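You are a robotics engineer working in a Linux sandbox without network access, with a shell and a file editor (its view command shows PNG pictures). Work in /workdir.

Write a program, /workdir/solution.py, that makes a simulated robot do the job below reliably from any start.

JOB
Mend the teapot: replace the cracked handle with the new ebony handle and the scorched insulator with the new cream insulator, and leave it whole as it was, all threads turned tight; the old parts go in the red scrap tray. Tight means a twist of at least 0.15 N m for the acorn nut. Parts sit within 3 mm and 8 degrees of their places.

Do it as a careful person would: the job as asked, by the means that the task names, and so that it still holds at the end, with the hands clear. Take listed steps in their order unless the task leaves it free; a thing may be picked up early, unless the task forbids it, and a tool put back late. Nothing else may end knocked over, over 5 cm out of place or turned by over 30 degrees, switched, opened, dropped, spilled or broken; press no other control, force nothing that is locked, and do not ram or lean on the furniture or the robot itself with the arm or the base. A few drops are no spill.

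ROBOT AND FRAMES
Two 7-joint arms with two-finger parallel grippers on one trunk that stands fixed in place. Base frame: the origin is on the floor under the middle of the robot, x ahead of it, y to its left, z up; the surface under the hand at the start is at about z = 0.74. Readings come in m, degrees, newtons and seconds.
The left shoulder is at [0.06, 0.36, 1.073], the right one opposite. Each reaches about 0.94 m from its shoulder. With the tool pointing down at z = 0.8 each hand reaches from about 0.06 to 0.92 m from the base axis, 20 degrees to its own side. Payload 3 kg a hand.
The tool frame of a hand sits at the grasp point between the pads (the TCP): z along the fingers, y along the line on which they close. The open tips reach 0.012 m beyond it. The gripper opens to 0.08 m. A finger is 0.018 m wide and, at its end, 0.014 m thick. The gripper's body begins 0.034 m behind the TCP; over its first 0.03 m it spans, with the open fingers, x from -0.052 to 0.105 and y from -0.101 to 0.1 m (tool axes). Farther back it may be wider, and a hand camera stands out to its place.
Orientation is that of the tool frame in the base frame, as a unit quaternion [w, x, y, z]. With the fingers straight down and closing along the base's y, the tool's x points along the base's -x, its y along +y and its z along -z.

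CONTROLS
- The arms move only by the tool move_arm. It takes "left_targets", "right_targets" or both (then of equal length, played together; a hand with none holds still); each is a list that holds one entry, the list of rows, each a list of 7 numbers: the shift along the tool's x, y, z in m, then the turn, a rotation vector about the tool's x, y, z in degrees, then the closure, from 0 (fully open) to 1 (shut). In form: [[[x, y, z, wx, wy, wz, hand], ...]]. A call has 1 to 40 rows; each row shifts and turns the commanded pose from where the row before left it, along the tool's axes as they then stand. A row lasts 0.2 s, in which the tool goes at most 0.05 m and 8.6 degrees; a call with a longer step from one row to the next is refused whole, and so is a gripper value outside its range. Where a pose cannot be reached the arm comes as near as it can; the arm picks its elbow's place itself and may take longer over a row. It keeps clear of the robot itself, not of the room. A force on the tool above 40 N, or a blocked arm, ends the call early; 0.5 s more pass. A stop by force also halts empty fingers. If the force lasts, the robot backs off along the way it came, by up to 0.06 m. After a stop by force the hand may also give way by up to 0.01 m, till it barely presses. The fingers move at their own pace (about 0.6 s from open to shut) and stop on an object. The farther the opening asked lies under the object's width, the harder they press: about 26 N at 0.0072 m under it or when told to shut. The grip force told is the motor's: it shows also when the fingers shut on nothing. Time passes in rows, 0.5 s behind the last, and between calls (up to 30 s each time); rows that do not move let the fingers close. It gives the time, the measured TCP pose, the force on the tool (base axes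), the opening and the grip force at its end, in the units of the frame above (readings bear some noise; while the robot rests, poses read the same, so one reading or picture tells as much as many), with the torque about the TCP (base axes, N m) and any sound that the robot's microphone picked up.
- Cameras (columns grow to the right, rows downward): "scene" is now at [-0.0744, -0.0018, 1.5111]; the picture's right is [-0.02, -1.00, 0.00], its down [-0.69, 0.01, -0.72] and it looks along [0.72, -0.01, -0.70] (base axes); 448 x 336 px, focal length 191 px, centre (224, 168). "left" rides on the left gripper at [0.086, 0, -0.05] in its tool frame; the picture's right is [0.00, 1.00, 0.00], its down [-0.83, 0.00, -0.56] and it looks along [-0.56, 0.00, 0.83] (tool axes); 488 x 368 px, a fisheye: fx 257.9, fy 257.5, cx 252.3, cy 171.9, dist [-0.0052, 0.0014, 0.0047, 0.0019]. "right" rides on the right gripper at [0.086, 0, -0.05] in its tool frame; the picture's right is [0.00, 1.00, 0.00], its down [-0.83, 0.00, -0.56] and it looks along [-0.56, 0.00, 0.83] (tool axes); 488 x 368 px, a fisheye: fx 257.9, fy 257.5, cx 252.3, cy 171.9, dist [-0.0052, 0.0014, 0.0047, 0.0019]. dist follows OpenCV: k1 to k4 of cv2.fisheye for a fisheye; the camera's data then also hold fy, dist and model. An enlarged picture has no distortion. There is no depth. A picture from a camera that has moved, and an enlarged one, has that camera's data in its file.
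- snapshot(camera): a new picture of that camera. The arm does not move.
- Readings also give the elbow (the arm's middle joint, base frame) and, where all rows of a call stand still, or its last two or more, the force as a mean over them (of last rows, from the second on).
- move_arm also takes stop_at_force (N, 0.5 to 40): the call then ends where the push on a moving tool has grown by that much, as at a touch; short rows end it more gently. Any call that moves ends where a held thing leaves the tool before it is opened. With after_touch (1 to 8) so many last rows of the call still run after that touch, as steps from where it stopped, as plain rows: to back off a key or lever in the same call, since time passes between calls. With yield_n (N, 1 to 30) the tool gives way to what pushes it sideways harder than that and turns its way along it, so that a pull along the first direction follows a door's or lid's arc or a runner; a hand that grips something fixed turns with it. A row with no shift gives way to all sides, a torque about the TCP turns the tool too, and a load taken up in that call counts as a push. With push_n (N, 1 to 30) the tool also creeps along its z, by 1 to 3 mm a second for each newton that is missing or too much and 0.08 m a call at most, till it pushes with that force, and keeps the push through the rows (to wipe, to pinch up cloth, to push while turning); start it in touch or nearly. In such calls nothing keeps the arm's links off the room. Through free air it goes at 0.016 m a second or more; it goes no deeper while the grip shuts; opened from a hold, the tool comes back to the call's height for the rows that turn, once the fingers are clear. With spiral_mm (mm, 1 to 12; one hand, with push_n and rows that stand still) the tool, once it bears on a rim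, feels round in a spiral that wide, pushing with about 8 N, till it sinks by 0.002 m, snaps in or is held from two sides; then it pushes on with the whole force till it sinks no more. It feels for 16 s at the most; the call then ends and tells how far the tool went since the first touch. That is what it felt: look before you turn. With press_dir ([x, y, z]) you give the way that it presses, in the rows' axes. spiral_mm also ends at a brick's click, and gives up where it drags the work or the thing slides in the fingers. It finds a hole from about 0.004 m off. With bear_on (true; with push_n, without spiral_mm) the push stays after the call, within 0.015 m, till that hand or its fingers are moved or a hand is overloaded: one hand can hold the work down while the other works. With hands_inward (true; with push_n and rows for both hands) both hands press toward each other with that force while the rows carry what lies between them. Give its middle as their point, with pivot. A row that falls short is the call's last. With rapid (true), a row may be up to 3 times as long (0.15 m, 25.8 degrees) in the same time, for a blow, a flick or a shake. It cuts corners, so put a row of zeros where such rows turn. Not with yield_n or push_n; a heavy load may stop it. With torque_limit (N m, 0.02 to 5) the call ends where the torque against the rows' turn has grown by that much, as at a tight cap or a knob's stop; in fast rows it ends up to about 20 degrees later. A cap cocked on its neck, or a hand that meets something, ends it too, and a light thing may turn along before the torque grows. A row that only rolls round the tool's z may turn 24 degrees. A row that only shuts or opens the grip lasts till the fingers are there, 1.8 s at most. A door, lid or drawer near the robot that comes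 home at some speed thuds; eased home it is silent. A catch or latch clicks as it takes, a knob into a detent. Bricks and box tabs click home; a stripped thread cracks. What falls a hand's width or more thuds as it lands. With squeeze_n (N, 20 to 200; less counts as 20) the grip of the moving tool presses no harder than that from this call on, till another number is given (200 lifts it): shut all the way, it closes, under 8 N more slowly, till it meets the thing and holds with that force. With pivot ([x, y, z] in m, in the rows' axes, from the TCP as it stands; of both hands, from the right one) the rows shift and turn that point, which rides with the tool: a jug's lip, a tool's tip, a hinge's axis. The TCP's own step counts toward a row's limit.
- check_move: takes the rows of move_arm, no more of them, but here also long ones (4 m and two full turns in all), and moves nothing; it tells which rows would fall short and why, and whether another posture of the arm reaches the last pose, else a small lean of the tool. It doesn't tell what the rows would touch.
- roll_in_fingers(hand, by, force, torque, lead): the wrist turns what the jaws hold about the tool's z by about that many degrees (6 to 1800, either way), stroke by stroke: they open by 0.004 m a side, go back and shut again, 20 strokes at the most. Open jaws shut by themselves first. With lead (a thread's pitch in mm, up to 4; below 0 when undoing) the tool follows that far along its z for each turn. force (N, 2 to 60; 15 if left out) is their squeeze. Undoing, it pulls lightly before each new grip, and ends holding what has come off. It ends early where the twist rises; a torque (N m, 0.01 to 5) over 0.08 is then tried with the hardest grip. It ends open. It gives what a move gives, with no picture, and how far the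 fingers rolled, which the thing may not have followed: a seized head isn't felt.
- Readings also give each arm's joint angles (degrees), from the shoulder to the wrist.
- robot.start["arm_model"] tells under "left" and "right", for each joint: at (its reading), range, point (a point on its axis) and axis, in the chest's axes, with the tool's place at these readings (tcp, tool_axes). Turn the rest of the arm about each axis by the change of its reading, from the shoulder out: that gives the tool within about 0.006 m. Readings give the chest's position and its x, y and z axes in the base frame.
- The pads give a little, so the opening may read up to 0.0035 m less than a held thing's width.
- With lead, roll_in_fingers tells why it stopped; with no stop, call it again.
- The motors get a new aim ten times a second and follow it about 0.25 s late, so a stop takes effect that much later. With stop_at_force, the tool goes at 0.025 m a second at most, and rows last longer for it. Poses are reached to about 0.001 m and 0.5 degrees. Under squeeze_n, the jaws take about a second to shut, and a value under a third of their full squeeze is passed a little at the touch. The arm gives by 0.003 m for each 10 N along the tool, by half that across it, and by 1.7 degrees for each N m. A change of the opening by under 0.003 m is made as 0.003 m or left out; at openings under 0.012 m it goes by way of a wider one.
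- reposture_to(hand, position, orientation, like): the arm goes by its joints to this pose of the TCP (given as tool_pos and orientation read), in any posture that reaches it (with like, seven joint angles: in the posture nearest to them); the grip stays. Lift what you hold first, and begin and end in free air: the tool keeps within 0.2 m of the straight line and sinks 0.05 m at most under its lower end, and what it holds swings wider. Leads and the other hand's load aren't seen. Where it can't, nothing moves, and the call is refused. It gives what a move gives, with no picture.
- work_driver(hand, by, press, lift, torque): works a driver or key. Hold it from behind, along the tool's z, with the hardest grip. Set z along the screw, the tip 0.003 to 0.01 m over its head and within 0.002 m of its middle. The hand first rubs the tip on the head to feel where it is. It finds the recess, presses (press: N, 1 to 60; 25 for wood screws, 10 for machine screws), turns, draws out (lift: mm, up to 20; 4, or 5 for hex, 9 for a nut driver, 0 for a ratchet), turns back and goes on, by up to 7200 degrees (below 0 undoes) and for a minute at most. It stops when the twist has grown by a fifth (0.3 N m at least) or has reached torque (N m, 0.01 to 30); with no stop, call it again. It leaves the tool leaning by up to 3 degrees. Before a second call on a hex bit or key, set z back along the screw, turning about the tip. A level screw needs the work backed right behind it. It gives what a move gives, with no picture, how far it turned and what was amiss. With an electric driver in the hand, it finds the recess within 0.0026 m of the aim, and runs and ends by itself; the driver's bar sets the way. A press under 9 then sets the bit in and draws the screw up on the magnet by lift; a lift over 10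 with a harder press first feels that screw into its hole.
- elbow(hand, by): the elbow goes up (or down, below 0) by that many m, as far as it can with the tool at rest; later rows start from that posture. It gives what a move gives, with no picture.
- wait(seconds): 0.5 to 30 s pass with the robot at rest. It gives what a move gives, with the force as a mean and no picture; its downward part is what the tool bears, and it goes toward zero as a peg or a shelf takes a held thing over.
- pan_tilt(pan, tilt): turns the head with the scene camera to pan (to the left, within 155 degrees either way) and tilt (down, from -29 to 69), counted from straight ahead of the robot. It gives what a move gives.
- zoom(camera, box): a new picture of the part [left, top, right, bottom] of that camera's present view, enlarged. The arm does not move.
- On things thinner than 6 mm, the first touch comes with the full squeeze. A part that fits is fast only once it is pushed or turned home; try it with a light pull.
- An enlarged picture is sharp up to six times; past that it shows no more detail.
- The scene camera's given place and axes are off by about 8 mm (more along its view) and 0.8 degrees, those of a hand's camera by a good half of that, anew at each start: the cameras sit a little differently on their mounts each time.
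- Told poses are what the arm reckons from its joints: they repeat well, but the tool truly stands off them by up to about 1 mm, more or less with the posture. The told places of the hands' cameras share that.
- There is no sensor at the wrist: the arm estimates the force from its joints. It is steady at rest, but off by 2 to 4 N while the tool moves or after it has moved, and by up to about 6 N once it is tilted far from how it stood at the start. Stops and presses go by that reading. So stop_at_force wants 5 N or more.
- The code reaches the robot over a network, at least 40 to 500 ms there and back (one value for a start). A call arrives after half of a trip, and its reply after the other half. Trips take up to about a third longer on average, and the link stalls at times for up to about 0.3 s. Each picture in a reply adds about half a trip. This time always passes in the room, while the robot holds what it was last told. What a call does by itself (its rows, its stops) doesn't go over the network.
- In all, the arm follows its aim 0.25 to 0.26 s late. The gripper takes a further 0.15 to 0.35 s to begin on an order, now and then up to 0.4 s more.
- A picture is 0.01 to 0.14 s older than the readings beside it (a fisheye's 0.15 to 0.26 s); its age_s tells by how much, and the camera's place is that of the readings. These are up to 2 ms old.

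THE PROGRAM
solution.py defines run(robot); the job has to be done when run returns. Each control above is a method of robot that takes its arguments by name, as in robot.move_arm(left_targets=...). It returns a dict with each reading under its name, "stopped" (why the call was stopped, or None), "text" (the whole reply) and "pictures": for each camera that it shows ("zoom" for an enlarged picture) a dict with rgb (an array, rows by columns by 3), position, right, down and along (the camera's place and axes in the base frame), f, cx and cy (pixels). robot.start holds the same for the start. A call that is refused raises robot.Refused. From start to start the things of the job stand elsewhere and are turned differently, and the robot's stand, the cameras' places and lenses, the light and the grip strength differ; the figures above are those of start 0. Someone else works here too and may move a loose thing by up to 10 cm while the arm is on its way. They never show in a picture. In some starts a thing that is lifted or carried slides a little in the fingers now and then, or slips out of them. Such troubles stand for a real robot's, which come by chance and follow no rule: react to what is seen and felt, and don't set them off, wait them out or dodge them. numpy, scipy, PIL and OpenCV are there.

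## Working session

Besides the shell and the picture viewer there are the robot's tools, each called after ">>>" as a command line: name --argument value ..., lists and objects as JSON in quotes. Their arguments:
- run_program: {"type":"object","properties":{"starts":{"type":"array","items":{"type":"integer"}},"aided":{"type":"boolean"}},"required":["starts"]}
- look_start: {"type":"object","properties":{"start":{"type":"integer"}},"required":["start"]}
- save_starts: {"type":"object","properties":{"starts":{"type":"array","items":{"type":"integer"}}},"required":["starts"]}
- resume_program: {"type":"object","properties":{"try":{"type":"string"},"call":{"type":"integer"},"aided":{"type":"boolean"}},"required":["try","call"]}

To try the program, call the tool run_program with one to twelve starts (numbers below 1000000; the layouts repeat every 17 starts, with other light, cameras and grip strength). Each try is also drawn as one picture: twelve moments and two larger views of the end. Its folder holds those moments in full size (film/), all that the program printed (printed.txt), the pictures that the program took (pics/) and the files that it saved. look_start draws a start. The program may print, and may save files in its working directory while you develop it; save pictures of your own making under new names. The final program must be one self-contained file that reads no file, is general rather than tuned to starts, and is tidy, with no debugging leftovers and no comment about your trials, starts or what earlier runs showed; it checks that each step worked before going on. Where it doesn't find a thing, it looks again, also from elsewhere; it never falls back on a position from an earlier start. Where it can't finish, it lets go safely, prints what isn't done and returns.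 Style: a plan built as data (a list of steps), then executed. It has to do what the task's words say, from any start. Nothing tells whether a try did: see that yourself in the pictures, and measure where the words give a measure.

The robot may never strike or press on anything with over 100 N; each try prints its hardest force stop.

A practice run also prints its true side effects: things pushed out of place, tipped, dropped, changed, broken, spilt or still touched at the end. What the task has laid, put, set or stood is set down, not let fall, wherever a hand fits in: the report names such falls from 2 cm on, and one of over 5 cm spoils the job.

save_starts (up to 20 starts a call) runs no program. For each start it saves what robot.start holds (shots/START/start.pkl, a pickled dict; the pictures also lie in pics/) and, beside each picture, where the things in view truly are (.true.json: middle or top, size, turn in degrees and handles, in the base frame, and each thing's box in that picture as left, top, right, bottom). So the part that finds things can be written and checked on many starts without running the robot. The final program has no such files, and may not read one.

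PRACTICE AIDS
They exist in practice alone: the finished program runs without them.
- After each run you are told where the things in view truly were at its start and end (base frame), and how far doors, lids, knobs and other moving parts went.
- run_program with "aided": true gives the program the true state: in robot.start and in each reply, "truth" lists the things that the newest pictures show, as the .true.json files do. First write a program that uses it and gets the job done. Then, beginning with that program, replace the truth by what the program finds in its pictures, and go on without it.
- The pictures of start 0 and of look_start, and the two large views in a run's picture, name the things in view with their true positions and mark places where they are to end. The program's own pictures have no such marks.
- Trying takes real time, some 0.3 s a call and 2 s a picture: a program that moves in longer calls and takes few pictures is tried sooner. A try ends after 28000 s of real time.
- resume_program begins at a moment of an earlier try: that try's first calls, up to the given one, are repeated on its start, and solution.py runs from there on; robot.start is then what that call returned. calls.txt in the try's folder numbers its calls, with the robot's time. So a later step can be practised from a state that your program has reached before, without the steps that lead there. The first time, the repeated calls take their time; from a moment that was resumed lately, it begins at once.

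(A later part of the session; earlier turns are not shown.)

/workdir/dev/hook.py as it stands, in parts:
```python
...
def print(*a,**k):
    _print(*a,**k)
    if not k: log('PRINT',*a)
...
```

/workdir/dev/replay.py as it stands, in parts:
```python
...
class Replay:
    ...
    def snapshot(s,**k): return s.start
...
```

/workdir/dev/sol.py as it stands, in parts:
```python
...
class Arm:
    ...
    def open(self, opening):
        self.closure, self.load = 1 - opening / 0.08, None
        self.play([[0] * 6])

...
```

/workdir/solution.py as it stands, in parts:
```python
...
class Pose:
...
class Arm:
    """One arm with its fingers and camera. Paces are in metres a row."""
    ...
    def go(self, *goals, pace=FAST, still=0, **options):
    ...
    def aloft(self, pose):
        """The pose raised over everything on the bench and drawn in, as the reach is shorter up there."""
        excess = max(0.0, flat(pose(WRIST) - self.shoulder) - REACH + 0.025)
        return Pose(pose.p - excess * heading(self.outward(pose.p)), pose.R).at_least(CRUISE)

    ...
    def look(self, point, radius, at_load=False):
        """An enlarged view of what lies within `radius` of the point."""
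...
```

View /workdir/runs/057_start508/film.png

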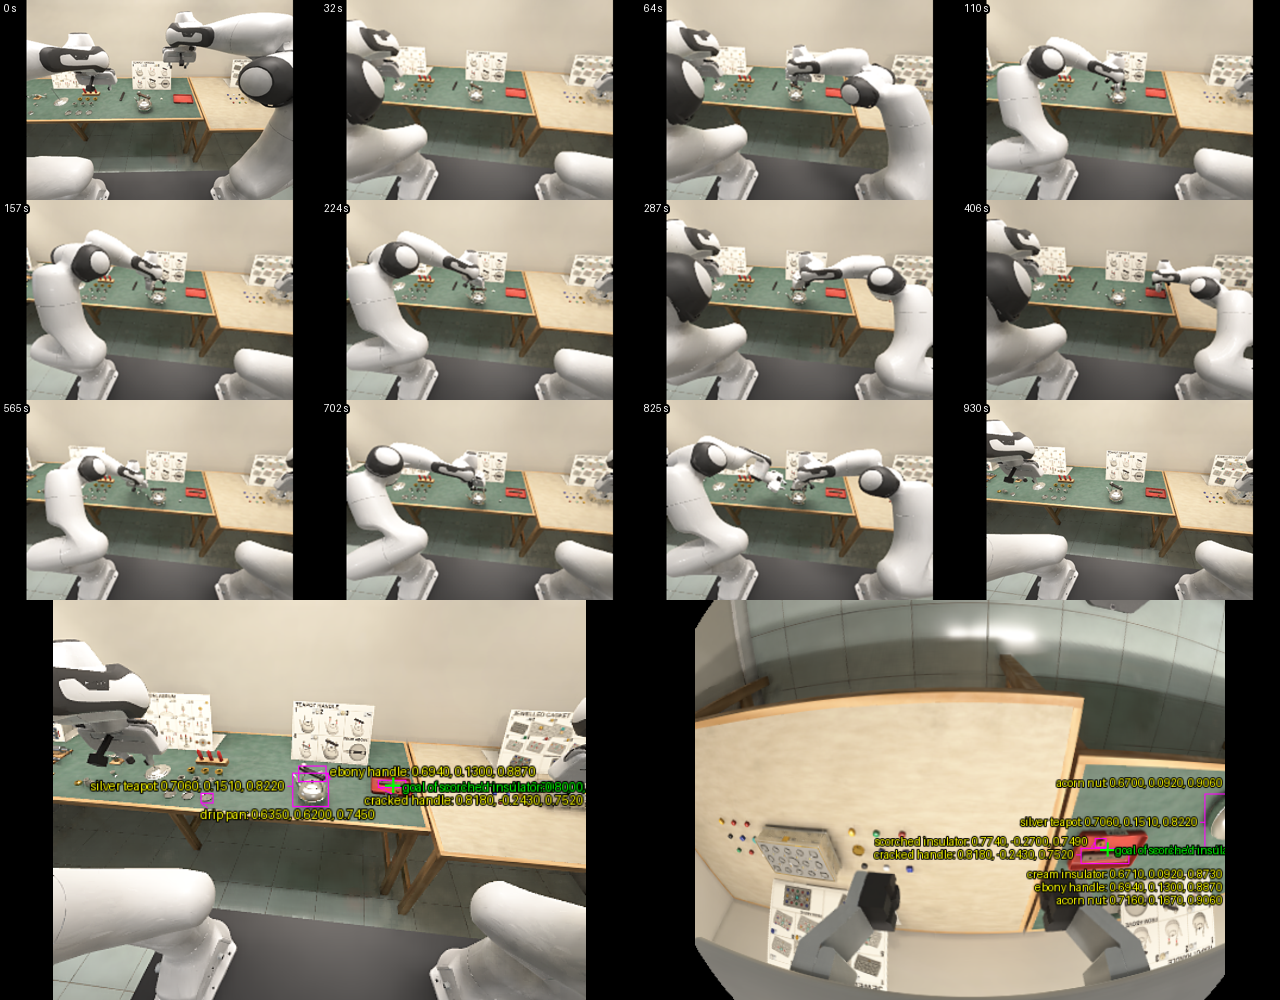

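```bash
cd /workdir && for s in 500 501 506 508 511; do echo "== $s"; cat runs/057_start$s/printed.txt; done; head -5 runs/057_start511/calls.txt | cut -c1-200; grep -n -i -E "left the|thud|stopp|crack" runs/057_start5*/calls.txt | cut -c1-220 | head -20; python3 -c "
from PIL import Image; print(Image.open('runs/057_start508/film.png').size)"
```

```text
== 500
fit the new insulator: the new insulator is no longer where it was seen
The left nut holds against 0.29 N m.
The right nut holds against 0.42 N m.
The teapot is mended.
== 501
fit the new insulator: the new insulator is no longer where it was seen
The left nut holds against 0.20 N m.
The right nut holds against 0.45 N m.
The teapot is mended.
== 506
fit the ebony handle: the ebony handle is no longer where it was seen
The left nut holds against 0.53 N m.
The right nut holds against 0.60 N m.
The teapot is mended.
== 508
The left nut holds against 0.19 N m.
The right nut holds against 0.43 N m.
The teapot is mended.
== 511
fit the new insulator: the new insulator has left the fingers
The left nut holds against 0.23 N m.
The right nut holds against 0.54 N m.
The teapot is mended.
1 4.1 s move_arm
2 6.8 s move_arm
3 8.4 s pan_tilt
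4 8.9 s snapshot
5 9.6 s zoom
(1280, 1000)
```

```bash
cd /workdir && tail -2 runs/057_start508/calls.txt && cp solution.py dev/final_v12.py && cat >> solution.py <<'EOF'


def run(robot):
    left = robot.snapshot(camera="left")["pictures"]["left"]
    robot.start["pictures"] = {**robot.start.get("pictures", {}), "left": left, "right": left}
    arm = Arm(robot, "left")
    point = np.array([0.694, 0.13, 0.88])
    tool = Pose.tool(point + [-0.07, 0.04, 0.075], -31, 35)
    arm.go(arm.aloft(tool), tool, still=2)
    arm.look(point, 0.085)
EOF
python3 -c "import solution"
```

```text
515 926.4 s zoom
516 929.6 s move_arm
```

>>> resume_program --try "057_start508" --call 516 --aided true

```text
start 508: the program ran to its end; ended at 934 s after 3 calls; force stops 0; side effects: none; picture: runs/058_start508/film.png
truly, at the start (base frame, m): silver teapot middle [0.705, 0.151, 0.822], turned -121.0 degrees; cream insulator middle [0.81, -0.028, 0.745], turned -143.0 degrees; cream insulator middle [0.67, 0.092, 0.873], turned -121.0 degrees; ebony handle middle [0.854, 0.374, 0.748], turned 177.0 degrees; acorn nut middle [0.715, 0.167, 0.906], turned -121.0 degrees; acorn nut middle [0.67, 0.092, 0.906], turned -121.0 degrees; cracked handle middle [0.692, 0.13, 0.887], turned -121.0 degrees; scorched insulator middle [0.715, 0.167, 0.873], turned -121.0 degrees; pot scrap top [0.8, -0.24, 0.744], turned -93.0 degrees
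truly, at the end (base frame, m): silver teapot middle [0.706, 0.151, 0.822], turned -121.0 degrees; cream insulator middle [0.716, 0.166, 0.873], turned 142.0 degrees; cream insulator middle [0.671, 0.092, 0.873], turned -122.0 degrees; ebony handle middle [0.694, 0.13, 0.887], turned 59.0 degrees; acorn nut middle [0.716, 0.167, 0.906], turned -171.0 degrees; acorn nut middle [0.67, 0.092, 0.906], turned 91.0 degrees; cracked handle middle [0.818, -0.243, 0.752], turned -93.0 degrees; scorched insulator middle [0.774, -0.27, 0.749], turned -92.0 degrees; pot scrap top [0.8, -0.24, 0.744], turned -93.0 degrees
```

```bash
cd /workdir && cp dev/final_v12.py solution.py && cmp solution.py runs/057_start511/solution.py && echo "solution == tested" && python3 -c "import solution" && grep -c "^def run" solution.py
python3 - <<'EOF'
import numpy as np
# start: pot(x,y,yaw), old handle, scorched, sound-side nut | end: pot, handle(x,y,yaw), new insulator, nutA, nutB
D={500:((621,145,-99),(617,120),(624,163),(610,77),(621,145,-100),(617,121,-99),(625,164),(625,164),(609,77)),
501:((651,247,-114),(641,224),(659,264),(622,184),(652,249,-114),(642,226,65),(660,266),(660,266),(624,186)),
502:((592,84,-50),(608,65),(580,99),(637,32),(592,85,-49),(609,66,-49),(581,99),(580,99),(638,32)),
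503:((578,149,-80),(583,124),(575,167),(591,81),(582,151,-82),(586,126,-83),(580,168),(580,169),(591,82)),
504:((619,41,-140),(600,25),(634,53),(566,-3),(619,42,-139),(601,25,40),(634,53),(633,54),(567,-4)),
505:((615,131,-81),(619,106),(612,149),(627,62),(616,129,-80),(619,104,100),(612,148),(612,148),(627,61)),
506:((497,67,-54),(512,46),(486,82),(538,11),(497,66,-54),(511,45,-54),(486,81),(486,81),(538,10)),
507:((626,176,-87),(627,151),(625,195),(629,107),(626,177,-87),(627,152,93),(625,195),(624,195),(630,108)),
508:((705,151,-121),(692,130),(715,167),(670,92),(706,151,-121),(694,130,59),(716,166),(716,167),(670,92)),
509:((679,247,-45),(697,229),(666,260),(729,198),(681,245,-46),(699,227,-45),(667,258),(668,258),(730,195)),
510:((669,107,-142),(649,91),(684,118),(615,64),(670,108,-142),(650,92,-142),(685,120),(684,119),(615,65)),
511:((726,-56,-95),(724,-81),(728,-37),(720,-125),(727,-55,-96),(724,-81,-95),(729,-37),(729,-37),(719,-124))}
def loc(p,pot):
    a=np.radians(pot[2]);d=np.array(p[:2])-pot[:2];return np.array([d[0]*np.cos(a)+d[1]*np.sin(a),-d[0]*np.sin(a)+d[1]*np.cos(a)])
for s,(p0,h0,i0,n0,p1,h1,i1,a1,b1) in D.items():
    e=[np.linalg.norm(loc(b,p1)-loc(a,p0)) for a,b in((h0,h1),(i0,i1),(i0,a1),(n0,b1))]
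    print(s,"worst part off %.1f mm"%max(e),"handle %d deg"%((h1[2]-p1[2]+90)%180-90),"pot moved %.1f mm"%np.hypot(p1[0]-p0[0],p1[1]-p0[1]))
EOF
```

```text
solution == tested
1
500 worst part off 1.3 mm handle 1 deg pot moved 0.0 mm
501 worst part off 1.0 mm handle -1 deg pot moved 2.2 mm
502 worst part off 1.8 mm handle 0 deg pot moved 1.0 mm
503 worst part off 1.7 mm handle -1 deg pot moved 4.5 mm
504 worst part off 1.3 mm handle -1 deg pot moved 1.0 mm
505 worst part off 2.3 mm handle 0 deg pot moved 2.2 mm
506 worst part off 1.0 mm handle 0 deg pot moved 1.0 mm
507 worst part off 1.4 mm handle 0 deg pot moved 1.0 mm
508 worst part off 1.0 mm handle 0 deg pot moved 1.0 mm
509 worst part off 1.2 mm handle 1 deg pot moved 2.8 mm
510 worst part off 1.0 mm handle 0 deg pot moved 1.4 mm
511 worst part off 1.2 mm handle 1 deg pot moved 1.4 mm
```

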